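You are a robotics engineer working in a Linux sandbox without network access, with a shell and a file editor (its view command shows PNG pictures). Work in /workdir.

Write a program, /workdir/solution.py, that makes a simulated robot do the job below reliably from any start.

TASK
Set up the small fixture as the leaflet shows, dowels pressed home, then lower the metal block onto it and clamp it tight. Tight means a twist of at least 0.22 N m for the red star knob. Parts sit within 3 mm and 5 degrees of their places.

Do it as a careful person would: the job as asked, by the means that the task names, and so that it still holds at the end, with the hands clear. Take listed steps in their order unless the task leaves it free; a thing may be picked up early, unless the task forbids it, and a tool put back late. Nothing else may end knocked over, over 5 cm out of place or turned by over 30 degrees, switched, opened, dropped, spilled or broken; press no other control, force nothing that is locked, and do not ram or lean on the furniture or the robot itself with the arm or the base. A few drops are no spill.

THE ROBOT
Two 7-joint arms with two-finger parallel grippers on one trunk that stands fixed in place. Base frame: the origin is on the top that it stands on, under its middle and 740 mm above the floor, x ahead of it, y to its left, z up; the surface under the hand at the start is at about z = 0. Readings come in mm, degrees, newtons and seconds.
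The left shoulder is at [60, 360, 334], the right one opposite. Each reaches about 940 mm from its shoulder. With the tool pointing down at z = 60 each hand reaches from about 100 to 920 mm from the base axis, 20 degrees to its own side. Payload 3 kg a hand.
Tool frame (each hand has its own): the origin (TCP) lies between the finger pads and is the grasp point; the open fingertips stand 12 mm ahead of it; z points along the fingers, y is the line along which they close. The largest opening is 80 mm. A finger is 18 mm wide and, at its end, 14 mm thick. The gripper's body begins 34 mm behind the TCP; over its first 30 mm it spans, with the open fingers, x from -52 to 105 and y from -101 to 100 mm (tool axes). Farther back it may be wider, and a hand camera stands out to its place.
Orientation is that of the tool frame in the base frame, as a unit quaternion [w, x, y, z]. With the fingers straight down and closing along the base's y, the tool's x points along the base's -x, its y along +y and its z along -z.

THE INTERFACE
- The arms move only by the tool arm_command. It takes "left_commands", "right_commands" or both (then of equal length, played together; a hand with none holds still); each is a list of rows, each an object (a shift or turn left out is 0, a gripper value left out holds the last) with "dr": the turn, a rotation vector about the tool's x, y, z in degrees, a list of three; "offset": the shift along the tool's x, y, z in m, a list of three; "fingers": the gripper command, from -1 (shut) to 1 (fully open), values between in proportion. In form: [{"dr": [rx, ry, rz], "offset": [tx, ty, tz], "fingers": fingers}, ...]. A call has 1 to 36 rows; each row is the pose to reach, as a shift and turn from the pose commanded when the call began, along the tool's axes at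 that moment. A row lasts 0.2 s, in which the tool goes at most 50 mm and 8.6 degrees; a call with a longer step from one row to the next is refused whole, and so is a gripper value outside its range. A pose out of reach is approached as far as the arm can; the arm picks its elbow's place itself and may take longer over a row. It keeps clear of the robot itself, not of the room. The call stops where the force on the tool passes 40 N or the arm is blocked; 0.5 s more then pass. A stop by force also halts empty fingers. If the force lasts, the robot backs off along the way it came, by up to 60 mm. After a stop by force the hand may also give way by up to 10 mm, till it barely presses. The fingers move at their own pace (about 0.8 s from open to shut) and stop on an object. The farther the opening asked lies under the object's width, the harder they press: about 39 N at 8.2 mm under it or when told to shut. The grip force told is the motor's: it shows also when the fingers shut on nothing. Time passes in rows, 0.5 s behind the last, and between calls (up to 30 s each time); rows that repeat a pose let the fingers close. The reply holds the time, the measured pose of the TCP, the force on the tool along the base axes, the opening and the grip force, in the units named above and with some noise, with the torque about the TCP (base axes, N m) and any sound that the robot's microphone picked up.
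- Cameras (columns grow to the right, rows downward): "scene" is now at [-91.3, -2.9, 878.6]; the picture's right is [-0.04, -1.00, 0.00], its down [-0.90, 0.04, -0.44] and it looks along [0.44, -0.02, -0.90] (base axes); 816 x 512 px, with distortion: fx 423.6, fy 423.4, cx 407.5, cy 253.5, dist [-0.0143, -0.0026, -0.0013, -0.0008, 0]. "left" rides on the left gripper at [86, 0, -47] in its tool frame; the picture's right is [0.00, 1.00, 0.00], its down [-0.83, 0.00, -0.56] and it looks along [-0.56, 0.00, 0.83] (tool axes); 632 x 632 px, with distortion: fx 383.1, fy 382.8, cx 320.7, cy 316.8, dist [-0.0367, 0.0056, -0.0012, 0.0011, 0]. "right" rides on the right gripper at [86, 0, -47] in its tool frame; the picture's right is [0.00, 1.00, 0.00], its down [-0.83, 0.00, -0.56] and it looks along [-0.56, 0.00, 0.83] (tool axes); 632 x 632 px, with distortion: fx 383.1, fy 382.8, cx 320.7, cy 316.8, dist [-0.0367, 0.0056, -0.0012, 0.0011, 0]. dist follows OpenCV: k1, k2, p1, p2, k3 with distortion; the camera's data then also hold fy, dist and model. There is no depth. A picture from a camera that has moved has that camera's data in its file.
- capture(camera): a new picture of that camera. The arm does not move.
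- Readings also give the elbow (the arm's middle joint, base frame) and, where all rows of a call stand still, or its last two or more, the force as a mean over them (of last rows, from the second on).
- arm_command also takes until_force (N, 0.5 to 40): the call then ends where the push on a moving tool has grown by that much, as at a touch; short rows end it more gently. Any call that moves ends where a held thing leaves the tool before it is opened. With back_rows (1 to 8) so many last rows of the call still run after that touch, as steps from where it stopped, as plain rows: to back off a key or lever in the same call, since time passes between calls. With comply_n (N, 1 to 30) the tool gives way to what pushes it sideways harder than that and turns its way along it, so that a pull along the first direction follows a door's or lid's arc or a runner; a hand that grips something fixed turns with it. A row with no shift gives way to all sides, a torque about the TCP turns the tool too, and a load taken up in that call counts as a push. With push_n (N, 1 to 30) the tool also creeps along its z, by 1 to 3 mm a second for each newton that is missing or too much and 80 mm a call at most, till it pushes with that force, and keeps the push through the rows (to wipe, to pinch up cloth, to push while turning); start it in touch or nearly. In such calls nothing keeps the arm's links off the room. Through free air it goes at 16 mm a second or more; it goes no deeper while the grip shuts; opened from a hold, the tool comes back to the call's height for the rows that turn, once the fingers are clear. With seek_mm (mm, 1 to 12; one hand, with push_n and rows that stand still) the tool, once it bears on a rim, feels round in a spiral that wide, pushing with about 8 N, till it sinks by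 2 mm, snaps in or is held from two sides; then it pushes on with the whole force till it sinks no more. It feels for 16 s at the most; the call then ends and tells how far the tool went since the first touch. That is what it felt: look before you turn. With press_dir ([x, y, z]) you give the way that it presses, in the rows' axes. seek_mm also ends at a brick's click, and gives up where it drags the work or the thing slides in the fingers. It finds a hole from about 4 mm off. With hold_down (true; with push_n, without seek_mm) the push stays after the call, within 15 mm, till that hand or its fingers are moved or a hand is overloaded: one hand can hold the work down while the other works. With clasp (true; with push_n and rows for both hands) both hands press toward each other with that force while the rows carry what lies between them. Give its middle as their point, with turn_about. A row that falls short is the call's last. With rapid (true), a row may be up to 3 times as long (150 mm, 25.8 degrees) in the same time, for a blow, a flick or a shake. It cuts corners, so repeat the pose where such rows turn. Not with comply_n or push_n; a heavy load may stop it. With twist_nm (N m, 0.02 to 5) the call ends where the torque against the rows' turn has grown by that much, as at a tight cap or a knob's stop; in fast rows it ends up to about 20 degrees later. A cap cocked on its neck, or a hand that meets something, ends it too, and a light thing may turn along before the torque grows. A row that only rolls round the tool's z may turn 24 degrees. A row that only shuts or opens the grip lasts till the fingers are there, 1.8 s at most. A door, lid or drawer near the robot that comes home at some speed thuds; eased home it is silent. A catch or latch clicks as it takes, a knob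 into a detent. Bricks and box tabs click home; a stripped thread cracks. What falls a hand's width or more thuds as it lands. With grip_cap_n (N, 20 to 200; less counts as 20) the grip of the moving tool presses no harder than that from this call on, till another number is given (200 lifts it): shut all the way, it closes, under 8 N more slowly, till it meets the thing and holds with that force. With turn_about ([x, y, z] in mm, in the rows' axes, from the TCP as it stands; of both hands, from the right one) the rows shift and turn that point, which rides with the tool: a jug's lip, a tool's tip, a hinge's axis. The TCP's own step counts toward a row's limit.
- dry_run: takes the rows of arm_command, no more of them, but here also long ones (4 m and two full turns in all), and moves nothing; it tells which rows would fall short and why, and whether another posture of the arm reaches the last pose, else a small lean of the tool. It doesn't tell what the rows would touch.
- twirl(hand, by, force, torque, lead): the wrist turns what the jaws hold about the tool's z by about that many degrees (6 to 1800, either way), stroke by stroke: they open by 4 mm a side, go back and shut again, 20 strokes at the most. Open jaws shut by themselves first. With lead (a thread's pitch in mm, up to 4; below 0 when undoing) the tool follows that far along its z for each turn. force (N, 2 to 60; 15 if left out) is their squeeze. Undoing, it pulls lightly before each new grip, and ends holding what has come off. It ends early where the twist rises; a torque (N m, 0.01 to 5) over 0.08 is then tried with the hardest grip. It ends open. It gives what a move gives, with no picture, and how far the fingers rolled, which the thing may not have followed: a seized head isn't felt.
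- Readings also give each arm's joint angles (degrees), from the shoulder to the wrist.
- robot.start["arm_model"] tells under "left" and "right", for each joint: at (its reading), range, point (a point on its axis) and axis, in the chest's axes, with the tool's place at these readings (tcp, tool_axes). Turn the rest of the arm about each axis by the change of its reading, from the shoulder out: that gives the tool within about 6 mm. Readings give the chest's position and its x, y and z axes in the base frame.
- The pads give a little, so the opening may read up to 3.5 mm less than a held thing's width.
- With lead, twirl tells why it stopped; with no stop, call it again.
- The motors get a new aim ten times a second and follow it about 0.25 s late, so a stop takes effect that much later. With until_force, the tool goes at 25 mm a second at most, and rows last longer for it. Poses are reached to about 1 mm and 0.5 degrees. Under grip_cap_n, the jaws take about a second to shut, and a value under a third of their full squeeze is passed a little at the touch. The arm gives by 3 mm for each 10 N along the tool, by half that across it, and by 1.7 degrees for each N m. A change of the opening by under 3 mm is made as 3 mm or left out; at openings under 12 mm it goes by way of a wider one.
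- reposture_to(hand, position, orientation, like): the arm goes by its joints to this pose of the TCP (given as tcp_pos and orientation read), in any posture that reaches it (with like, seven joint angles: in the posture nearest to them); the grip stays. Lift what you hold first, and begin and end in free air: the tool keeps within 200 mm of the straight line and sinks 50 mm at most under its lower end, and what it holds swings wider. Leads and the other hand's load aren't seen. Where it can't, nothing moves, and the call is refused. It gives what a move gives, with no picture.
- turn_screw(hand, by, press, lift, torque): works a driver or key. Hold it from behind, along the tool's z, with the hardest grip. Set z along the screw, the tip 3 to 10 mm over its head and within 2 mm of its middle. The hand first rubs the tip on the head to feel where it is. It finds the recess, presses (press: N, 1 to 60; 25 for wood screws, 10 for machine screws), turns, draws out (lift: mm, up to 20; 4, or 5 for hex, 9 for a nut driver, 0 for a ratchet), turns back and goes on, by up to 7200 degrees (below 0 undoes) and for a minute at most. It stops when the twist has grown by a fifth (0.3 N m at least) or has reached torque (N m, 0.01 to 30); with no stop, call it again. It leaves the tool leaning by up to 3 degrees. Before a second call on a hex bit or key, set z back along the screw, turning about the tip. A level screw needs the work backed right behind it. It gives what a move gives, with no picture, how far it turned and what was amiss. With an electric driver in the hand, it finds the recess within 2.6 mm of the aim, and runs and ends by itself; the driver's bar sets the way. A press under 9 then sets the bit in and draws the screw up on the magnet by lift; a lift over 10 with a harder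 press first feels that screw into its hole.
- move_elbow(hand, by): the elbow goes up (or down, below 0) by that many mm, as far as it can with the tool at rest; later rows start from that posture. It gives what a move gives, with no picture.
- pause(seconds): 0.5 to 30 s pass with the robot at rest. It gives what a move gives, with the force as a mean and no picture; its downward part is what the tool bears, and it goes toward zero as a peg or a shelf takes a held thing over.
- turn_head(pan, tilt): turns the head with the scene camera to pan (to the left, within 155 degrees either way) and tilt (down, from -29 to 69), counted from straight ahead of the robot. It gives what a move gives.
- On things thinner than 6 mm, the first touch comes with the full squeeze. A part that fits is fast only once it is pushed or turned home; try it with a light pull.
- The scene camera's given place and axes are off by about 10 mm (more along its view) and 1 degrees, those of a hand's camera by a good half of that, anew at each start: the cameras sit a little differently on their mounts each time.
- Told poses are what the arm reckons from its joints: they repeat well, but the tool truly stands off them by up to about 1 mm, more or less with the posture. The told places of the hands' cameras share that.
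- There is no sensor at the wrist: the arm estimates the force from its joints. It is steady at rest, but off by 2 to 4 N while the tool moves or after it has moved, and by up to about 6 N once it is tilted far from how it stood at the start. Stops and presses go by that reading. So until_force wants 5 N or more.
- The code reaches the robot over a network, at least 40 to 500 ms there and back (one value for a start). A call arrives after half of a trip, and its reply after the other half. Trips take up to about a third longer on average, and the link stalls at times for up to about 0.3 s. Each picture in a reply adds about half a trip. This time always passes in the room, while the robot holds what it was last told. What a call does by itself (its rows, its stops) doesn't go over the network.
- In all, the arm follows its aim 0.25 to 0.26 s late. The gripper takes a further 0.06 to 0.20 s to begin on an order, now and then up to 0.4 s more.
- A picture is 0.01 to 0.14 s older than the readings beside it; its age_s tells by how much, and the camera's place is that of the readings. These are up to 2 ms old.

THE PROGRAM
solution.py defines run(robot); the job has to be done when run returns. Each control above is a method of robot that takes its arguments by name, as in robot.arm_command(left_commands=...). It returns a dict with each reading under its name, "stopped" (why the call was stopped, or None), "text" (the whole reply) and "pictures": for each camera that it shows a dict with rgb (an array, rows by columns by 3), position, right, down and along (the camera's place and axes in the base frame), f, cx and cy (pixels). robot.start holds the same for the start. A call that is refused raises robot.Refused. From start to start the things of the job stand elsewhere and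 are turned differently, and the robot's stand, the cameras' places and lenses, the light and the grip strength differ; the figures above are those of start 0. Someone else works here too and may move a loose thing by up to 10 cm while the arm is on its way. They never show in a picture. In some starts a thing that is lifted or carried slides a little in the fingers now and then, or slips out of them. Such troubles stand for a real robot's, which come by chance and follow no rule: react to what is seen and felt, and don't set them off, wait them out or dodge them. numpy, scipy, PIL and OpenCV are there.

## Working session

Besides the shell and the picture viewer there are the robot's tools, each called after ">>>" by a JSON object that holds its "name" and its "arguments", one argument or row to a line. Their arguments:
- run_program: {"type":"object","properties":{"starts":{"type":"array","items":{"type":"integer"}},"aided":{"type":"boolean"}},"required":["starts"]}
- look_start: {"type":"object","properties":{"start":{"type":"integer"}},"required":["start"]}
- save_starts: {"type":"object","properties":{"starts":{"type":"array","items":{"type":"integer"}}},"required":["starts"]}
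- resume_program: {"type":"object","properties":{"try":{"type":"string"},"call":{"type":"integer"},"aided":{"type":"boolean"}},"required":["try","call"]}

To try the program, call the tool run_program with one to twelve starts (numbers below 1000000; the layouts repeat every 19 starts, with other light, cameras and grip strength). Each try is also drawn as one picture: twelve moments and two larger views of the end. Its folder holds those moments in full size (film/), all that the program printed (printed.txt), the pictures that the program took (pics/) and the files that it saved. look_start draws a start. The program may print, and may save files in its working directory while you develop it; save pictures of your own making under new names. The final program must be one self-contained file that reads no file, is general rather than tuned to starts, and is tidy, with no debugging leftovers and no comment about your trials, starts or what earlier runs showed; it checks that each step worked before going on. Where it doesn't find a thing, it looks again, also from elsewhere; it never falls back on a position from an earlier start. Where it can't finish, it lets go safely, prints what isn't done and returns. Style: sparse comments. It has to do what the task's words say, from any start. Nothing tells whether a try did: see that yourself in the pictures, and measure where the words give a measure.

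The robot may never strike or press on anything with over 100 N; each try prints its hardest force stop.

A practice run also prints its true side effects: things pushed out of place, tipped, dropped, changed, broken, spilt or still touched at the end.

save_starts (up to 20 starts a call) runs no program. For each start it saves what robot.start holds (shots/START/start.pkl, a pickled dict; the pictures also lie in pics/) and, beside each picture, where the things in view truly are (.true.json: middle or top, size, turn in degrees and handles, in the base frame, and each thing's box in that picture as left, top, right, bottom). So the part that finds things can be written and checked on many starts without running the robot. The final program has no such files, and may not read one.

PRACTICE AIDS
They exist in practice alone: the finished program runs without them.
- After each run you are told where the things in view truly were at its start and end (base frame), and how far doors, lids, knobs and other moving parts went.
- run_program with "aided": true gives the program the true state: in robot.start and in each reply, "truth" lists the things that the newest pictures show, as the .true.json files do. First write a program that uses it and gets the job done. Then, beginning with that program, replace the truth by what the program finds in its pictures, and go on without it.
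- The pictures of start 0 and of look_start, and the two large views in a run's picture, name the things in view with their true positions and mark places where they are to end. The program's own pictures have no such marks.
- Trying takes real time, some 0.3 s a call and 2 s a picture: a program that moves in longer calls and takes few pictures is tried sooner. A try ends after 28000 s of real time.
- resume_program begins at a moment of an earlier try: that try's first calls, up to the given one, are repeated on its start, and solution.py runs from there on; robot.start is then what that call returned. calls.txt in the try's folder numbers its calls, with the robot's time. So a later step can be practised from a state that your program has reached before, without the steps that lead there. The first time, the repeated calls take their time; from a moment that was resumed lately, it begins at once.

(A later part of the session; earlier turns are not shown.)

```bash
cd /workdir; kill -- -$(cat /tmp/bash_jobs.1000/50a1711cad95/pid) 2>/dev/null; cat /tmp/bash_jobs.1000/50a1711cad95/stdout | tail -50; ls; ls dev src; wc src/*; cat dev/mk.sh
```

```text
021_start12 knob None -> (array([254.78, -89.33,  24.59]), 97) 0.61 0.61 times 1 3 0
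021_start12 strap None -> (array([272.53, -85.44,  74.16]), 0) 0.55 0.82 times 1 3 75
021_start12 block None -> (array([ 268.32, -101.71,   29.8 ]), 178) 0.45 0.45 times 1 5 181
021_start13 thin ([170.0, 82.0, 6.0], 90) -> (array([ 189.19, -120.52,   16.37]), 96) 0.76 0.76 times 1 3 0
021_start14 knob ([462.0, 2.0, 18.0], 90) -> (array([ 343.15, -210.39,   16.57]), 87) 0.75 0.75 times 2 4 0
021_start14 strap ([193.0, -53.0, 6.0], 0) -> (array([289.43, -53.3 ,   2.65]), 77) 0.47 0.80 times 1 4 97
021_start14 block ([222.0, -69.0, 34.0], 77) -> (array([222.78, -67.74,  32.49]), 81) 0.33 0.68 times 1 7 192
021_start15 knob ([308.0, 43.0, 138.0], 0) -> (array([309.1 ,  -0.45,  68.69]), 93) 0.78 0.78 times 5 3 0
021_start15 strap None -> (array([348.35, 177.57,   6.  ]), 0) 0.94 0.94 times 1 3 0
021_start16 thin ([310.0, 166.0, 6.0], 90) -> (array([ 363.69, -112.91,   22.81]), 91) 0.79 0.79 times 1 2 0
021_start16 knob ([355.0, -78.0, 12.0], 0) -> (array([356.33, -76.76,  12.18]), 2) 0.86 0.86 times 1 3 0
021_start16 thick ([242.0, 35.0, 8.0], 90) -> (array([361.14, -79.44,   5.86]), 79) 0.54 0.58 times 1 2 4
021_start16 strap ([331.0, 30.0, 16.0], 180) -> (array([370.02, 142.16,  -0.83]), 94) 0.91 0.91 times 1 3 0
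021_start16 plate None -> (array([222.32,  55.06,   8.68]), 179) 0.80 0.80 times 1 6 0
021_start16 block ([276.0, 132.0, 45.0], 12) -> (array([274.75, 132.14,  45.78]), 12) 0.84 0.84 times 1 8 0
dev
pics
runs
shots
solution.py
src
start0
dev:
a.png
b.png
ba.py
ba2.py
ba3.py
ba_005_start0.pkl
ba_005_start2.pkl
base0.py
c.png
debug.py
exp1.py
exp2.py
exp2a.py
exp4.py
exp5.py
exp6.py
exp_common.py
geo.py
kin.py
lg.sh
lib.py
listtruth.py
m0.png
m12.png
m16.png
m4.png
m8.png
mk.sh
mont.py
ov.py
resume.txt
src_018
sum.sh
t1.py
t10.py
t11.py
t12.py
t13.py
t14.py
t15.py
t16.py
t17.py
t18.py
t19.py
t2.py
t20.py
t21.py
t22.py
t3.py
t4.py
t5.py
t6.py
t7.py
t8.py
t9.py
vis.py

src:
1_geometry.py
2_camera.py
3_search.py
4_arm.py
5_plan.py
6_job.py
  261  1325  9484 src/1_geometry.py
  140   954  7066 src/2_camera.py
  222  1655 12707 src/3_search.py
  161   979  8208 src/4_arm.py
  137   955  6865 src/5_plan.py
  538  3143 27375 src/6_job.py
 1459  9011 71705 total
#!/bin/bash
cd /workdir; python3 - "$@" <<'PY'
import sys,glob
parts=[open(f).read().rstrip('\n')+'\n' for f in sorted(glob.glob('src/[1-9]_*.py'))+sys.argv[1:]]
open('solution.py','w').write('\n\n'.join(parts))
compile(open('solution.py').read(),'solution.py','exec')
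PY
```

```bash
cd /workdir; cat src/1_geometry.py src/2_camera.py
```

```text
"""Sets up the small fixture as its leaflet shows and clamps the metal block on it.

Lengths are in mm and angles in degrees. A pose is a 4 x 4 matrix in the base frame.
The fixture's frame lies on the table under the pallet's middle, with x toward the stud.
"""
import itertools

import cv2
import numpy as np
from numpy.linalg import inv, norm
from scipy.spatial.transform import Rotation


class Trouble(Exception):
    """A step did not work."""


# ---------------------------------------------------------------- poses

def pose(at=(0, 0, 0), yaw=0, pitch=0, roll=0):
    T = np.eye(4)
    T[:3, :3] = Rotation.from_euler("ZYX", [yaw, pitch, roll], degrees=True).as_matrix()
    T[:3, 3] = at
    return T


def tool(at, yaw, pitch=0):
    """The tool pointing down; a positive pitch raises the side with the camera."""
    return pose(at, yaw, 180 + pitch)


def twist(v):
    T = np.eye(4)
    T[:3, :3] = cv2.Rodrigues(np.radians(np.asarray(v[3:6], float)))[0]
    T[:3, 3] = v[:3]
    return T


def untwist(T):
    return np.r_[T[:3, 3], Rotation.from_matrix(T[:3, :3]).as_rotvec(degrees=True)]


def shifted(T, by):
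    T = T.copy()
    T[:3, 3] += by
    return T


def raised(T, height):
    return shifted(T, (0, 0, height))


def apply(T, points):
    return np.asarray(points, float) @ T[:3, :3].T + T[:3, 3]


def heading(T):
    """The turn about the vertical, told by the y axis."""
    return np.degrees(np.arctan2(-T[0, 1], T[1, 1]))


def wrap(angle, period=360):
    return (angle + period / 2) % period - period / 2


def angle_between(a, b):
    return np.degrees(np.arccos(np.clip(a @ b / norm(a) / norm(b), -1, 1)))


# ---------------------------------------------------------------- shapes

FACE_FRAMES = {"+z": pose(), "-z": pose(pitch=180), "+x": pose(pitch=90), "-x": pose(pitch=-90),
               "+y": pose(roll=-90), "-y": pose(roll=90)}


def line(a, b, n, trim=0.06):
    """Samples of an edge: rows of point and direction."""
    a, b = np.array(a, float), np.array(b, float)
    t = np.linspace(trim, 1 - trim, n)[:, None]
    return np.c_[a + (b - a) * t, np.tile((b - a) / norm(b - a), (n, 1))]


def polygon(corners, step, trim=0.06):
    corners = np.array(corners, float)
    return np.vstack([line(a, b, max(2, int(norm(b - a) / step)), trim)
                      for a, b in zip(corners, np.roll(corners, -1, 0))])


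def rectangle(x0, x1, y0, y1, z, step, trim=0.06):
    return polygon([(x0, y0, z), (x1, y0, z), (x1, y1, z), (x0, y1, z)], step, trim)


def circle(x, y, z, r, n=16):
    a = np.arange(n) * 2 * np.pi / n
    c, s = np.cos(a), np.sin(a)
    return np.c_[x + r * c, y + r * s, np.full(n, z), -s, c, np.zeros(n)]


def on_face(face, *marks):
    """Marks drawn in a frame whose z looks out of a face: rows of point, direction and normal."""
    F, marks = FACE_FRAMES[face], np.vstack(marks)
    return np.c_[apply(F, marks[:, :3]), marks[:, 3:] @ F[:3, :3].T, np.tile(F[:3, 2], (len(marks), 1))]


def holes(face, height, found):
    return on_face(face, *(circle(x, y, height, r, max(16, int(2.5 * r))) for x, y, r in found))


def corners(half):
    return np.array(list(itertools.product((-1, 1), repeat=3))) * half


def chamfered(half, by):
    return np.vstack([corners(np.array(half) - by * (1 - np.eye(3)[k])) for k in range(3)])


def turned(*rings):
    return np.vstack([circle(0, 0, z, r, 32)[:, :3] for z, r in rings])


def lobed(*rings):
    a = np.radians(np.arange(0, 360, 6))
    return np.vstack([np.c_[np.c_[np.cos(a), np.sin(a)] * (r + 1.3 * np.cos(5 * a))[:, None], np.full(60, z)] for z, r in rings])


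def box(x0, x1, y0, y1, z0, z1):
    return pose(((x0 + x1) / 2, (y0 + y1) / 2, (z0 + z1) / 2)), np.abs([x1 - x0, y1 - y0, z1 - z0]) / 2


def post(x, y, r, z0, z1):
    return box(x - r, x + r, y - r, y + r, z0, z1)


def placed(T, boxes):
    return [(T @ B, half) for B, half in boxes]


def skin(boxes, step):
    """Points that cover the faces of boxes."""
    found = []
    for B, half in boxes:
        grid = np.stack(np.meshgrid(*[np.linspace(-h, h, int(2 * h / step) + 2) for h in half]), -1).reshape(-1, 3)
        found.append(apply(B, grid[(np.abs(grid) > half - 1e-6).any(1)]))
    return np.vstack(found)


def distance(points, boxes):
    """How far the nearest of the points is from the boxes; below zero inside."""
    least = np.inf
    if len(points):
        for B, half in boxes:
            out = np.abs((points - B[:3, 3]) @ B[:3, :3]) - half
            least = min(least, (norm(np.maximum(out, 0), axis=1) + np.minimum(out.max(1), 0)).min())
    return least


def hidden(eye, points, boxes, grow):
    """Which points lie behind one of the boxes, seen from the eye."""
    behind = np.zeros(len(points), bool)
    for B, half in boxes:
        start = (eye - B[:3, 3]) @ B[:3, :3]
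        if (np.abs(start) < half + grow).all():
            continue
        way = (points - eye) @ B[:3, :3] + 1e-9
        a, b = (-half - grow - start) / way, (half + grow - start) / way
        enter, leave = np.minimum(a, b).max(1), np.maximum(a, b).min(1)
        behind |= (enter < leave) & (enter < 1) & (leave > 0)
    return behind


class Shape:
    """Boxes for collisions, a convex hull for the outline, and marks on the faces."""

    def __init__(self, boxes, hull=None, marks=(), step=5):
        self.boxes, self.hull = boxes, hull
        self.marks = np.vstack([np.zeros((0, 9)), *marks])
        self.half = boxes[0][1]
        self.points = skin(boxes, step)


def solid(half):
    return [(np.eye(4), np.array(half, float))]


def dowel(r):
    return Shape(solid((r, r, 14)), turned((-14, r - 2), (-10, r), (10, r), (14, r - 2)),
                 [on_face(face, circle(0, 0, 14, r - 2, 24)) for face in ("+z", "-z")])


PINS = ((0, 66), (-16, -66), (16, -66))
POST_TOP, PIN_TOP, PALLET_TOP, BLOCK_TOP, STRAP_TOP, STUD_TOP = 50, 60.5, 68, 126, 138, 158.5
STUD_X, HEEL_X, DOWEL_Y = 62, 92, 33
PLATE_HOLES = [(x, y, 4.3) for x, y in PINS] + [(0, DOWEL_Y, 6.1), (0, -DOWEL_Y, 8.1)]
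STRAP_HOLES = [(7, 0, 4.7), (37, 0, 4.3)]
LEAFLET_BOARD = pose((76, 0, 135), pitch=-60)

BLOCK_TOP_MARKS = on_face("+z", rectangle(-26.3, 26.3, -50.3, 50.3, 29, 4), rectangle(-17.1, 17.1, 21.1, 45.2, 29, 4, 0.25),
                          rectangle(-17.1, 17.1, -45.2, -21.1, 29, 4, 0.25))
FRONT_HOLES = [(z, y, 4) for y in (-43, 43) for z in (20.5, -3.5)]
KNOB_TOP_MARKS = holes("+z", 11.5, [(0, 0, 9.2), (0, 0, 4.25)])

SHAPES = {
    "fixture": Shape([box(-45, 108, -98, 98, 0, 10), post(STUD_X, 0, 7, 10, 18), post(STUD_X, 0, 4, 18, STUD_TOP),
                      post(HEEL_X, 0, 8, 10, BLOCK_TOP), post(HEEL_X, 0, 4, BLOCK_TOP, 137)]
                     + [post(x, y, 8, 10, POST_TOP) for x, y in PINS]
                     + [post(x, y, 4, POST_TOP, PIN_TOP) for x, y in PINS],
                     marks=[on_face("+z", rectangle(-44.9, 108.1, -97.5, 97.9, 9.4, 5),
                                    rectangle(-40.1, -28.1, -34.8, 35.2, 9.4, 3, 0.2))]),
    "leaflet": Shape([(LEAFLET_BOARD, np.array([152, 212, 3.0])), box(10, 195, -210, 210, 0, 4)],
                     apply(LEAFLET_BOARD, corners((150, 208, 1))), step=8),
    "holder": Shape(solid((22, 55, 8)), chamfered((22, 55, 8), 1)),
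    "plate": Shape(solid((28, 79, 9)), chamfered((28, 79, 9), 0.6), [holes("+z", 9, PLATE_HOLES), holes("-z", 9, PLATE_HOLES[:3])]),
    "thin": dowel(6),
    "thick": dowel(8),
    "block": Shape(solid((28, 52, 29)), chamfered((28, 52, 29), 1.7), [BLOCK_TOP_MARKS]),
    "strap": Shape(solid((49, 12, 6)), chamfered((49, 12, 6), 0.6),
                   [holes("+z", 6, STRAP_HOLES), holes("-z", 6, np.multiply(STRAP_HOLES, (-1, 1, 1)))]),
    "knob": Shape(solid((19, 19, 11.5)), None, [KNOB_TOP_MARKS]),
    "whole block": Shape(solid((28, 52, 29)), chamfered((28, 52, 29), 1.7), [
        BLOCK_TOP_MARKS, holes("-z", 29, [(0, -DOWEL_Y, 8.5), (0, DOWEL_Y, 6.5)]),
        holes("-x", 28, FRONT_HOLES + [(5, -14, 10), (5, 15, 12)]), holes("+x", 28, [(-4.5, -14.5, 12), (-4.5, 14.5, 12)]),
        holes("+y", 52, [(0, -8, 11)]), holes("-y", 52, [(0, 8, 11)])]),
    "whole knob": Shape(solid((19, 19, 11.5)), lobed((-4, 16), (-2, 18), (9.5, 18), (11.5, 16)),
                        [KNOB_TOP_MARKS, holes("-z", 11.5, [(0, 0, 8.5), (0, 0, 4.25)])]),
}
DOWELS = ("thin", "thick")
SEATS = {
    "plate": pose((0, 0, POST_TOP + 9)),
    "thin": pose((0, DOWEL_Y, PALLET_TOP)),
    "thick": pose((0, -DOWEL_Y, PALLET_TOP)),
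    "block": pose((0, 0, PALLET_TOP + 29)),
    "strap": pose((STUD_X - 7, 0, BLOCK_TOP + 6)),
    "knob": pose((STUD_X, 0, STRAP_TOP + 11.5)),
}

PALM = [box(-19, 19, -102, 102, -70, -34), box(-23, 23, -102, 102, -110, -70), box(-53, -19, -17, 17, -82, -44),
        box(72, 110, -15, 15, -82, -47), box(20, 75, -8, 8, -100, -66), box(-45, 45, -100, 100, -155, -106),
        box(-50, 50, -50, 50, -265, -155)]


def finger_boxes(opening):
    y = opening / 2
    return [b for s in (1, -1) for b in (box(-9, 9, s * y, s * (y + 14), -8, 12),
                                         box(-10.5, 10.5, s * (y + 7), s * (y + 25), -34, -8))]


def alone(name):
    return {name: np.eye(4)}


def boxes_of(things):
    return [b for name, T in things.items() for b in placed(T, SHAPES[name].boxes)]


def lying(name, x, y, yaw):
    """The pose of a loose thing on the table."""
    if name in DOWELS:
        return pose((x, y, SHAPES[name].half[0]), yaw, 90)
    return pose((x, y, 0 if name in ("fixture", "leaflet") else SHAPES[name].half[2]), yaw)


# ---------------------------------------------------------------- pictures

class View:
    """A picture with its camera, whose told pose is corrected by `mount`."""

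    def __init__(self, picture, mount=np.eye(4), cover=()):
        u, _, vt = np.linalg.svd(np.array([picture["right"], picture["down"], picture["along"]]).T)
        self.told = pose(picture["position"])
        self.told[:3, :3] = u @ vt
        self.pose = self.told @ mount
        self.focal = np.array([picture["f"], picture.get("fy", picture["f"])])
        self.centre = np.array([picture["cx"], picture["cy"]])
        self.lens = np.array(picture.get("dist", np.zeros(5)), float)
        self.image = cv2.GaussianBlur(picture["rgb"].astype(np.float32), (0, 0), 0.7)
        self.cover = list(cover)

    @property
    def eye(self):
        return self.pose[:3, 3]

    def project(self, points, camera=None):
        camera = self.pose if camera is None else camera
        c = (np.asarray(points, float) - camera[:3, 3]) @ camera[:3, :3]
        depth = np.maximum(c[..., 2], 1)
        x, y = np.clip(c[..., 0] / depth, -1.6, 1.6), np.clip(c[..., 1] / depth, -1.6, 1.6)
        k1, k2, p1, p2, k3 = self.lens
        r = x * x + y * y
        g = 1 + r * (k1 + r * (k2 + r * k3))
        bent = np.stack([x * g + 2 * p1 * x * y + p2 * (r + 2 * x * x), y * g + p1 * (r + 2 * y * y) + 2 * p2 * x * y], -1)
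        return bent * self.focal + self.centre

    def contains(self, uv, border=5):
        height, width = self.image.shape[:2]
        return (uv >= border).all(-1) & (uv[..., 0] < width - border) & (uv[..., 1] < height - border)

    def sample(self, uv, image=None):
        uv = uv.astype(np.float32)
        return cv2.remap(self.image if image is None else image, uv[..., 0], uv[..., 1], cv2.INTER_LINEAR,
                         borderMode=cv2.BORDER_REPLICATE)

    def colours(self, points):
        return self.sample(self.project(points)[None])[0]

    def find_edges(self, points, directions, reach):
        """The best edge within `reach` pixels across each sample: its place, normal and strength."""
        uv = self.project(points)
        along = self.project(points + 0.1 * directions) - uv
        along /= norm(along, axis=1)[:, None] + 1e-12
        normal = np.c_[-along[:, 1], along[:, 0]]
        steps = np.arange(-reach - 1.5, reach + 1.6, 0.5)
        centres = uv[:, None] + normal[:, None] * steps[:, None]
        profile = np.mean([self.sample(centres + k * along[:, None]) for k in range(-2, 3)], 0)
        slope = norm(profile[:, 2:] - profile[:, :-2], axis=2)
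        steps, inner = steps[1:-1], slope[:, 1:-1]
        score = inner * ((inner >= slope[:, :-2]) & (inner > slope[:, 2:])) * np.exp(-0.5 * (steps[1:-1] / reach) ** 2)
        rows, best = np.arange(len(uv)), score.argmax(1) + 1
        before, peak, after = (slope[rows, best + k] for k in (-1, 0, 1))
        offset = steps[best] + np.clip(0.25 * (before - after) / np.minimum(before - 2 * peak + after, -1e-6), -0.3, 0.3)
        return uv + normal * offset[:, None], normal, peak * (score.max(1) > 0)


def own_edges(view, shape, T):
    """Samples of the marks and the outline that a shape shows to the view."""
    eye = apply(inv(T), view.eye)
    sight = eye - shape.marks[:, :3]
    parts = [shape.marks[(sight * shape.marks[:, 6:]).sum(1) > 0.2 * norm(sight, axis=1), :6]]
    if shape.hull is None:
        parts[0] = parts[0][~hidden(eye, parts[0][:, :3] + (0, 0, 3), shape.boxes[1:], 1.5)]
    elif ((apply(T, shape.hull) - view.eye) @ view.pose[:3, 2]).min() > 10:
        uv = view.project(apply(T, shape.hull))
        ring = cv2.convexHull(uv.astype(np.float32), returnPoints=False)[:, 0]
        for a, b in zip(ring, np.roll(ring, -1)) if len(ring) > 2 else ():
            n = min(40, int(norm(uv[a] - uv[b]) / 4) + 1)
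            parts.append(line(shape.hull[a], shape.hull[b], n, 0.5 / n))
    return np.vstack(parts)


def visible_edges(view, members, T, boxes):
    """Edge samples that the view can see of a group: its members' names with their poses in it."""
    found = []
    for name, place in members.items():
        edges = own_edges(view, SHAPES[name], T @ place)
        edges = np.c_[apply(place, edges[:, :3]), edges[:, 3:] @ place[:3, :3].T]
        points = apply(T, edges[:, :3])
        others = boxes_of({other: T @ P for other, P in members.items() if other != name})
        found.append(edges[view.contains(view.project(points)) & ~hidden(view.eye, points, [*view.cover, *boxes, *others], 1.5)])
    return np.vstack(found)


def solve(misfit, x, spread, scale, rounds=3):
    """Robust least squares for pixel misfits, with x held near zero by its spread."""
    hold = np.diag((0.5 * max(1, scale) / np.asarray(spread, float)) ** 2)
    for _ in range(rounds):
        r = misfit(x)
        J = np.stack([(misfit(x + 0.01 * e) - r) / 0.01 for e in np.eye(len(x))], 1)
        weighted = J.T * (0.2 / (1 + (r / scale) ** 2))
        x = x - np.linalg.solve(weighted @ J + hold, weighted @ r + hold @ x)
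    return x


def match(view, members, T, boxes, reach):
    """Pairs a group's samples with edges. Gives the samples' count and a misfit function of pose and camera."""
    edges = visible_edges(view, members, T, boxes)
    if len(edges) < 8:
        return 0, lambda T, camera=None: np.zeros(0)
    found, normal, strength = view.find_edges(apply(T, edges[:, :3]), edges[:, 3:] @ T[:3, :3].T, reach)
    good = strength > 2.5
    points, found, normal = edges[good, :3], found[good], normal[good]
    return len(edges), lambda T, camera=None: ((view.project(apply(T, points), camera) - found) * normal).sum(1)


def fit(views, members, T, spread, boxes=(), reaches=(8, 5, 3, 2, 1.5), about=None):
    """Moves a pose, by `spread` in the frame `about`, onto the pictures' edges. Gives it and the share that fits."""
    about = pose(T[:3, 3]) if about is None else about
    rest, x = inv(about) @ T, np.zeros(6)

    def misfit(x):
        return np.concatenate([pair(about @ twist(x) @ rest) for pair in pairs])

    for reach in reaches:
        counts, pairs = zip(*(match(view, members, about @ twist(x) @ rest, boxes, reach) for view in views))
        if not sum(counts):
            return T, 0.0
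        x = solve(misfit, x, spread, max(0.5, reach / 3))
    return about @ twist(x) @ rest, float((np.abs(misfit(x)) < 1).sum() / sum(counts))


def calibrate(views, fixture, boxes):
    """The fixture's pose and the camera's true mount from views that were each fitted to the fixture alone."""
    spread = [30, 30, 0.3, 0.15, 0.15, 10, 10, 10, 20, 1.5, 1.5, 1.5]
    pairs = [match(view, alone("fixture"), own, boxes, 2)[1] for view, own in views]
    x = np.zeros(12)
    for scale in (10, 3, 1, 0.5):
        def misfit(x):
            return np.concatenate([pair(fixture @ twist(x), view.told @ twist(x[6:]))
                                   for pair, (view, _) in zip(pairs, views)])
        x = solve(misfit, x, spread, scale)
    return fixture @ twist(x), twist(x[6:]), float(np.median(np.abs(misfit(x))))
```

```bash
cd /workdir; cat src/3_search.py src/4_arm.py
```

```text
# ---------------------------------------------------------------- finding things

WORK_AREA = (-20, 720, -660, 620)
# The face that a thing turns upward: its middle's x, its height, its size in x and y, and the search's cell.
FACES = {"fixture": (31.5, 10, 153, 196, 4), "leaflet": (14, 8, 28, 420, 4), "block": (0, 58, 53, 101, 3),
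         "holder": (0, 15, 46, 111, 3), "plate": (0, 18, 56, 158, 3), "strap": (0, 12, 98, 24, 2.5),
         "knob": (0, 20, 34, 34, 2), "thick": (0, 9, 26, 15, 2), "thin": (0, 7, 26, 11, 2)}

RIVALS = {"block": "holder", "holder": "block"}


def around(T, radius):
    return T[0, 3] - radius, T[0, 3] + radius, T[1, 3] - radius, T[1, 3] + radius


def ramp(value, low, high):
    return np.clip((value - low) / (high - low), 0, 1)


def refit(view, name, T, boxes=(), slack=4):
    """Fits a thing that lies on the table and is known to about `slack` mm."""
    reach = np.clip(slack * view.focal[0] / norm(T[:3, 3] - view.eye), 2, 14)
    spread = [2 * slack, 2 * slack, 0.2, 0.05, 0.05, 0.01 if name == "knob" else 8 if name in DOWELS else 3]
    return fit([view], alone(name), T, spread, boxes, np.geomspace(reach, 1.5, 5))


class Finder:
    """Looks for things that lie on the mat in one view."""

    def __init__(self, view):
        self.view, self.boxes = view, []
        red, green, blue = np.moveaxis(np.log(view.image + 6), 2, 0)
        self.green, self.greenness = green, green - (red + blue) / 2
        mat = np.median(self.greenness[self.greenness > np.percentile(self.greenness, 97) - 0.13])
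        self.red = ramp(red - green, 0.2, 0.5)
        self.yellow = ramp(green - blue, 0.4, 0.6) * ramp(red - green, -0.15, -0.05)
        self.foreign = np.maximum(ramp(mat - self.greenness, 0.05, 0.15), np.maximum(self.red, self.yellow))
        self.free = np.ones_like(self.foreign)
        self.explain(view.cover)

    def explain(self, boxes):
        """Takes what is known out of the search."""
        self.boxes += boxes
        for B, half in boxes:
            points = apply(B, corners(half + 1.5))
            if ((points - self.view.eye) @ self.view.pose[:3, 2]).min() > 5:
                cv2.fillConvexPoly(self.free, cv2.convexHull(self.view.project(points).round().astype(np.int32)), 0)

    def read(self, cue, T, points):
        return self.view.sample(self.view.project(apply(T, np.array(points, ndmin=3))), cue)

    def candidates(self, name, area):
        """Places where the thing's upper face stands out from the mat, best first, with their scores."""
        middle, height, length, width, cell = FACES[name]
        radius = np.hypot(length, width) / 2
        n = int(radius / cell) + 5
        x, y = np.mgrid[area[0] - n * cell:area[1] + n * cell:cell, area[2] - n * cell:area[3] + n * cell:cell]
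        uv, uv_floor = (self.view.project(np.dstack([x, y, np.full(x.shape, z)])) for z in (height, 0))
        free = self.view.sample(uv, self.free) * self.view.contains(uv, 1)
        cue = self.view.sample(uv, np.maximum(self.red, self.yellow) if name == "knob" else self.foreign)
        inner = (cue - 0.5) * free
        outer = (cue * self.view.sample(uv_floor, self.foreign) - 0.5) * free
        u, v = np.mgrid[-n:n + 1, -n:n + 1] * cell
        best, yaws = np.zeros(x.shape), np.zeros(x.shape)
        step = min(15, np.degrees(2.5 * cell / radius))
        for yaw in {"leaflet": np.arange(-40, 40, step), "knob": [0]}.get(name, np.arange(0, 180, step)):
            c, s = np.cos(np.radians(yaw)), np.sin(np.radians(yaw))
            along, across = u * c + v * s, v * c - u * s
            out = np.maximum(np.abs(along) - length / 2, np.abs(across) - width / 2)
            face = ramp(out, cell / 2, -cell / 2) * (out > -12)
            rim = ramp(out, 0.5, 0.5 + cell) * (out < 4 * cell) * (along < length / 2 if name == "leaflet" else 1)
            score = (cv2.filter2D(inner, -1, face / face.sum(), borderType=cv2.BORDER_CONSTANT)
                     - cv2.filter2D(outer, -1, rim / rim.sum(), borderType=cv2.BORDER_CONSTANT))
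            yaws[score > best] = yaw
            best = np.maximum(best, score)
        x, y, best, yaws = (a[n:-n, n:-n] for a in (x, y, best, yaws))
        found = []
        while len(found) < 3 and best.max() > 0.58:
            k = np.unravel_index(best.argmax(), best.shape)
            found.append((best[k], x[k], y[k], yaws[k]))
            best[np.hypot(x - x[k], y - y[k]) < radius + 3] = 0
        return [(score, lying(name, x, y, yaw + turn) @ pose((-middle, 0, 0)))
                for score, x, y, yaw in found for turn in ((0, 180) if name in ("fixture", "plate", "strap") else (0,))]

    def graded(self, name, area):
        """Fitted poses for a thing, best first, with grades from 0 to 2."""
        found = []
        for score, T in self.candidates(name, area):
            if name != "fixture" or self.read(self.yellow, T, np.linspace((-34, -30, 10), (-34, 30, 10), 12)).mean() > 0.15:
                T, fits = refit(self.view, name, T, self.boxes)
                found.append((T, score + fits))
        return sorted(found, key=lambda pair: -pair[1])

    def find(self, name, area=WORK_AREA):
        """The pose of a thing, or None. Either dowel passes for the other."""
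        for T, grade in self.graded(name, area):
            rivals = self.graded(RIVALS[name], around(T, 45)) if name in RIVALS else []
            if grade > max([1.1] + [other for _, other in rivals]):
                return T
        return None

    def dowel_name(self, T):
        """Tells the dowels apart, from close by, by the band that does not mirror the mat."""
        along, across = np.mgrid[-7:7.1, -13:13.1:0.5]
        profile = self.read(self.greenness, raised(T, 1), np.dstack([0 * along, across, along])).mean(0)
        band = np.maximum(np.median(np.r_[profile[:5], profile[-5:]]) - profile, 0)
        return "thick" if band.sum() / 2 > 12.2 * np.sort(band)[-5:].mean() else "thin"

    def facing_front(self, T):
        """The block's pose, turned so that the face with the small holes looks along -x."""
        side = np.sign(apply(inv(T), self.view.eye)[0])
        disc = circle(0, 0, 0, 1)[:, [2, 0, 1]]
        inside, outside = (np.median(self.read(self.green, T, [disc * r + (28 * side, y, z) for z, y, _ in FRONT_HOLES]), 1)
                           for r in (1.5, 6.5))
        has_holes = np.median(outside - inside) > 0.25
        return T if has_holes == (side < 0) else T @ pose(yaw=180)

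    def on_lobe(self, T):
        """The knob's pose, turned so that a lobe points along x."""
        ring = circle(0, 0, 9, 17, 60)[:, :3]
        wave = self.read(self.red, T, ring)[0] @ np.exp(5j * np.arctan2(ring[:, 1], ring[:, 0]))
        return T @ pose(yaw=np.degrees(np.angle(wave)) / 5)


# The axes that may point up when a part rests, with the quarter turns that it then needs to lie right.
X, Y, Z = np.eye(3)
RESTS = {"plate": [(Z, 0), (Y, 1), (-Y, 1), (X, 2), (-X, 2), (-Z, 2)],
         "strap": [(Z, 0), (-Z, 0), (X, 1), (-X, 1), (Y, 2), (-Y, 2)],
         "knob": [(Z, 0), (-Z, 2)] + [(pose(yaw=yaw)[:3, 0], 1) for yaw in range(0, 360, 72)],
         "thin": [(pose(yaw=yaw)[:3, 0], 0) for yaw in range(0, 360, 15)] + [(Z, 1), (-Z, 1)]}
RESTS.update(block=RESTS["plate"], thick=RESTS["thin"])


def attitudes(name, leaning):
    """Turns of a part that differ in outline: flat on one of its sides, or leaning."""
    if name in DOWELS or name == "knob":
        tilts = (20, 45, 70) if leaning else (0, 90)
        tilts, spins = (tilts, [0]) if name in DOWELS else ([*tilts, *(180 - t for t in tilts if t < 90)], (0, 24, 48))
        return [pose(yaw=yaw, pitch=tilt) @ pose(yaw=spin) for tilt in tilts for yaw in range(0, 360 if tilt % 180 else 1, 15)
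                for spin in spins]
    long = FACE_FRAMES["+z"] if name == "strap" else pose(yaw=90)
    leans = itertools.product(range(0, 91, 10), range(0, 180, 20)) if leaning else ((0, 0), (0, 90), (90, 0))
    return [pose(yaw=yaw, pitch=pitch, roll=roll) @ long for pitch, roll in leans
            for yaw in np.arange(0, 360 if pitch % 90 else 180, 8 / max(0.7, np.cos(np.radians(pitch))))]


class Hunt:
    """Looks for a fallen part in any attitude, in several views of one place."""

    CELL, CELLS = 5, (96, 96, 44)

    def __init__(self, views, name, centre, things):
        self.views, self.name, self.boxes = views, name, boxes_of(things)
        self.model = "whole " + name if "whole " + name in SHAPES else name
        self.origin = np.r_[centre[:2] - self.CELL * self.CELLS[0] / 2, 0]
        self.fields = [self.edge_field(view) for view in views]
        grid = self.origin + self.CELL * np.indices(self.CELLS).reshape(3, -1).T
        self.possible = np.ones(len(grid), bool)
        for view in views:
            finder, uv = Finder(view), view.project(grid)
            cue = cv2.dilate(np.maximum(finder.red, finder.yellow) if name == "knob" else finder.foreign, np.ones((9, 9)))
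            empty = self.possible & view.contains(uv) & (view.sample(uv.reshape(self.CELLS[0], -1, 2), cue).ravel() < 0.4)
            self.possible[empty] = hidden(view.eye, grid[empty], [*self.boxes, *view.cover], 3)
        self.possible = self.possible.reshape(self.CELLS)
        self.floors = [self.floor(things), self.floor({"fixture": things["fixture"]})]

    def cells(self, points):
        return tuple(np.moveaxis(np.clip(np.round((points - self.origin) / self.CELL), 0, np.array(self.CELLS) - 1).astype(int), -1, 0))

    def floor(self, things):
        """The height of what stands in each cell."""
        points = np.vstack([apply(T, SHAPES[name].points) for name, T in things.items()])
        heights = np.zeros(self.CELLS[:2])
        np.maximum.at(heights, self.cells(points)[:2], points[:, 2])
        return heights

    @staticmethod
    def edge_field(view):
        """The edges' doubled directions, spread over some pixels."""
        gradient = cv2.Sobel(view.image, -1, 1, 0) / 8 + 1j * cv2.Sobel(view.image, -1, 0, 1) / 8
        field = (gradient ** 2).sum(2) / ((np.abs(gradient) ** 2).sum(2) + 20)
        return cv2.GaussianBlur(np.dstack([field.real, field.imag]).astype(np.float32), (0, 0), 2.5)

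    def places(self, R):
        """Where the part could rest, turned so, without showing against the bare mat."""
        shape = SHAPES[self.model]
        hull = apply(R, shape.hull)
        core = hull[::len(hull) // 20] * (1 - 3 / norm(hull, axis=1).max())
        body = apply(R, skin(solid(shape.half - 3), 9)) if len(hull) == 24 else core
        columns = np.argwhere(self.possible[16:-16, 16:-16].any(2)) + 16
        columns = self.origin + self.CELL * np.c_[columns, np.zeros(len(columns))]
        under = self.cells(columns[:, None] + body)[:2]
        heights = [(floor[under] - body[:, 2]).max(1) + body[:, 2].min() - hull[:, 2].min() for floor in self.floors]
        found = np.unique(np.vstack([columns + Z * z[:, None] for z in heights]), axis=0)
        return found[self.possible[self.cells(found[:, None] + core)].mean(1) > 0.85]

    def best_place(self, R):
        places = self.places(R)
        if not len(places):
            return 0, R
        scores, middle = np.zeros(len(places)), shifted(R, np.median(places, 0))
        for view, field in zip(self.views, self.fields):
            edges = own_edges(view, SHAPES[self.model], middle)
            edges = edges[::len(edges) // 40 + 1]
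            along = view.project(apply(middle, edges[:, :3] + edges[:, 3:])) - view.project(apply(middle, edges[:, :3]))
            angle = 2 * np.arctan2(along[:, 0], -along[:, 1])
            uv = view.project(places[:, None] + apply(R, edges[:, :3]))
            scores += ((view.sample(uv, field) * np.c_[np.cos(angle), np.sin(angle)]).sum(2) * view.contains(uv)).mean(1)
        return scores.max(), shifted(R, places[scores.argmax()])

    def fitted(self, T, reaches=(9, 6, 4, 2.5, 1.5)):
        return fit(self.views, alone(self.model), T, [8, 8, 8, 8, 8, 8], self.boxes, reaches)

    def find(self, seeds, leaning):
        """The pose that fits best, and the share of its edges that do."""
        ranked = sorted((self.best_place(R) for R in attitudes(self.name, leaning)), key=lambda pair: -pair[0])
        found = [self.fitted(T) for T in [*seeds, *(T for score, T in ranked[:30] if score > 0)]]
        best = max(found, key=lambda pair: pair[1], default=(None, 0))
        if best[1] and self.name not in (*DOWELS, "knob"):
            flips = itertools.product((0, 180), range(0, 360, 90 if self.name == "block" else 180))
            best = max((self.fitted(best[0] @ pose(yaw=yaw, pitch=pitch), (3, 2, 1.5)) for yaw, pitch in flips), key=lambda pair: pair[1])
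        return best
# ---------------------------------------------------------------- arms

CAMERA = pose((86, 0, -47), pitch=-34.2) @ pose(yaw=90)
ROBOT_BOXES = ([post(0, 0, 50, 0, 92), box(-100, 84, -28, 28, 88, 112), box(-50, 18, -18, 18, 112, 400)]
               + [b for y in (360, -360) for b in (box(-100, 80, y - 98, y + 98, 0, 20), post(60, y, 68, 0, 110),
                                                   post(60, y, 58, 110, 240), post(60, y, 90, 240, 420))])


class Chain:
    """The joints of one arm, for many postures at once."""

    def __init__(self, model, chest):
        self.points = np.array(model["point"]) + chest
        self.axes = np.array(model["axis"]) / norm(model["axis"], axis=1)[:, None]
        self.at = np.array(model["at"])
        self.low, self.high = np.array(model["range"]).T
        self.tip = pose(np.array(model["tcp"]) + chest)
        self.tip[:3, :3] = Rotation.from_matrix(np.array(model["tool_axes"]).T).as_matrix()
        self.shoulder = self.points[1]
        self.hand = np.sign(self.axes[0, 2])

    def forward(self, q):
        R, t = np.tile(np.eye(3), (len(q), 1, 1)), np.zeros((len(q), 3))
        points, axes = [], []
        for j in range(7):
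            points.append(R @ self.points[j] + t)
            axes.append(R @ self.axes[j])
            R = R @ Rotation.from_rotvec(np.outer(q[:, j] - self.at[j], self.axes[j]), degrees=True).as_matrix()
            t = points[-1] - R @ self.points[j]
        return R @ self.tip[:3, 3] + t, R @ self.tip[:3, :3], np.stack(points, 1), np.stack(axes, 1)

    def polar(self, T):
        """A tool pose around the shoulder: radius, bearing, and the heading as far as the wrist can wind."""
        x, y = T[:2, 3] - self.shoulder[:2]
        bearing = np.degrees(np.arctan2(y, x))
        middle = bearing - self.hand * (self.low[6] + self.high[6]) / 2
        return np.array([np.hypot(x, y), bearing, middle + wrap(heading(T) - middle)])

    def solve(self, poses):
        """Plain elbow-up postures for the poses, and how far each stays from its joints' ends (-1: none)."""
        poses = np.array(poses)
        _, bearing, yaw = np.array([self.polar(T) for T in poses]).T
        q = np.tile([0.0, 10, 0, 120, 0, 60, 0], (len(poses), 1))
        q[:, 0], q[:, 6] = self.hand * bearing, self.hand * (bearing - yaw)
        for _ in range(30):
            tip, R, points, axes = self.forward(q)
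            turn = Rotation.from_matrix(poses[:, :3, :3] @ R.transpose(0, 2, 1)).as_rotvec()
            error = np.c_[(poses[:, :3, 3] - tip) / 300, turn]
            J = np.concatenate([np.cross(axes, tip[:, None] - points) / 300, axes], 2).transpose(0, 2, 1)
            ease = np.radians(0.3 * (np.clip(q, self.low + 25, self.high - 25) - q))
            ease[:, 2] -= np.radians(0.1 * q[:, 2])
            pull = np.linalg.solve(J @ J.transpose(0, 2, 1) + 2e-4 * np.eye(6), error[..., None] - J @ ease[..., None])
            step = np.degrees((J.transpose(0, 2, 1) @ pull)[..., 0] + ease)
            q = np.clip(q + step / np.maximum(1, np.abs(step).max(1, keepdims=True) / 20), self.low, self.high)
        room = np.minimum(q - self.low, self.high - q).min(1)
        return q, np.where(norm(error, axis=1) < 0.01, room, -1), points

    def sweep(self, a, b):
        """Poses on the straight way from a to b, bent where it comes too near to the robot's own posts."""
        start, end = self.polar(a), self.polar(b)
        spin, length = end[2] - start[2], norm(b[:3, 3] - a[:3, 3])
        tilt = untwist(inv(a) @ pose(yaw=-spin) @ b)[3:]
        own, path = self.shoulder[:2], []
        for t in np.linspace(0, 1, int(max(length / 30, abs(spin) / 12, norm(tilt) / 8)) + 2):
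            T = pose(yaw=spin * t) @ a @ twist(np.r_[0, 0, 0, tilt * t])
            T[:3, 3] = a[:3, 3] + (b[:3, 3] - a[:3, 3]) * t
            bends = [(own, min(430, start[0] + (end[0] - start[0]) * t))]
            bends += [(centre, min(radius, norm(a[:2, 3] - centre) + 2 * length * t, norm(b[:2, 3] - centre) + 2 * length * (1 - t)))
                      for centre, radius in ((own, 330), (own * (1, -1), 330), (np.zeros(2), 230))]
            for centre, radius in bends:
                T[:2, 3] += (T[:2, 3] - centre) * max(0, radius / norm(T[:2, 3] - centre) - 1)
            path.append(T)
        return path


class Arm:
    """One arm: its latest readings, its camera's mount, and what it holds."""

    def __init__(self, robot, side):
        self.robot, self.side = robot, side
        self.chain = Chain(robot.start["arm_model"][side], np.array(robot.start["chest position"]))
        self.outward = np.sign(self.chain.shoulder[1])
        self.home = tool(apply(pose((*self.chain.shoulder[:2], 400), 35 * self.outward), (450, 0, 0)), 0)
        self.mount, self.fixture = np.eye(4), None
        self.held, self.grip = None, None
        self.read(robot.start)

    def read(self, reply):
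        w, x, y, z = reply[self.side + "_orientation"]
        self.pose = pose(reply[self.side + "_tcp_pos"])
        self.pose[:3, :3] = Rotation.from_quat([x, y, z, w]).as_matrix()
        self.force = np.array(reply[self.side + "_contact_force"])
        self.moment = np.array(reply[self.side + "_moment"])
        self.opening = reply[self.side + "_gripper_width"]
        self.joints = np.array(reply[self.side + "_joint angles"])
        self.stopped, self.text = reply["stopped"], reply["text"]

    def rows(self, poses):
        rows, turn = [], np.zeros(3)
        for T in poses:
            v = untwist(inv(self.pose) @ T)
            long_way = v[3:] * (1 - 360 / (norm(v[3:]) + 1e-9))
            turn = long_way if norm(v[3:]) > 1 and norm(long_way - turn) < norm(v[3:] - turn) else v[3:]
            rows.append({"offset": (v[:3] / 1000).tolist(), "dr": turn.tolist()})
        return rows

    def command(self, rows, **options):
        self.read(self.robot.arm_command(**{self.side + "_commands": rows}, **options))

    def follow(self, path, step=30, turn=7.5, settle=1, **options):
        """Runs through the poses in rows of at most `step` mm. Tells whether nothing stopped it."""
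        poses, last = [], self.pose
        for T in path:
            v = untwist(inv(last) @ T)
            n = int(max(norm(v[:3]) / step, norm(v[3:]) / turn)) + 1
            poses += [last @ twist(v * k / n) for k in range(1, n + 1)]
            last = T
        poses += poses[-1:] * settle
        while poses:
            count = 1
            while count < min(36, len(poses)) and norm(untwist(inv(self.pose) @ poses[count])[3:]) < 150:
                count += 1
            self.command(self.rows(poses[:count]), **options)
            gap = untwist(inv(self.pose) @ poses[count - 1])
            if self.stopped or norm(gap[:3]) > 12 or norm(gap[3:]) > 5:
                return False
            poses = poses[count:]
        return True

    def can_follow(self, *paths):
        """Asks the robot whether it can run through the paths, one after the other."""
        each = 36 // len(paths)
        poses = [path[round(k)] for path in paths for k in np.linspace(len(path) - 1, 0, min(each, len(path)))[::-1]]
        try:
            return "fall short" not in self.robot.dry_run(**{self.side + "_commands": self.rows(poses)})["text"]
        except self.robot.Refused:
            return False

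    def holds(self):
        return bool(self.held) and self.opening > WIDTHS[self.held] - 5

    def load(self):
        return placed(self.grip, SHAPES[self.held].boxes) if self.held else []

    def set_opening(self, opening):
        if abs(opening - self.opening) > 1:
            self.command([{"fingers": float(np.clip(opening / 40 - 1, -1, 1))}] * 2)

    def cover(self):
        return placed(self.pose, PALM[:1] + finger_boxes(self.opening))

    def view(self):
        return View(self.robot.capture(camera=self.side)["pictures"][self.side], self.mount, self.cover())

    def reposture(self, T):
        q = self.chain.solve([T])[0][0]
        x, y, z, w = Rotation.from_matrix(T[:3, :3]).as_quat().tolist()
        self.read(self.robot.reposture_to(hand=self.side, position=T[:3, 3].tolist(), orientation=[w, x, y, z],
                                          like=q.tolist()))
```

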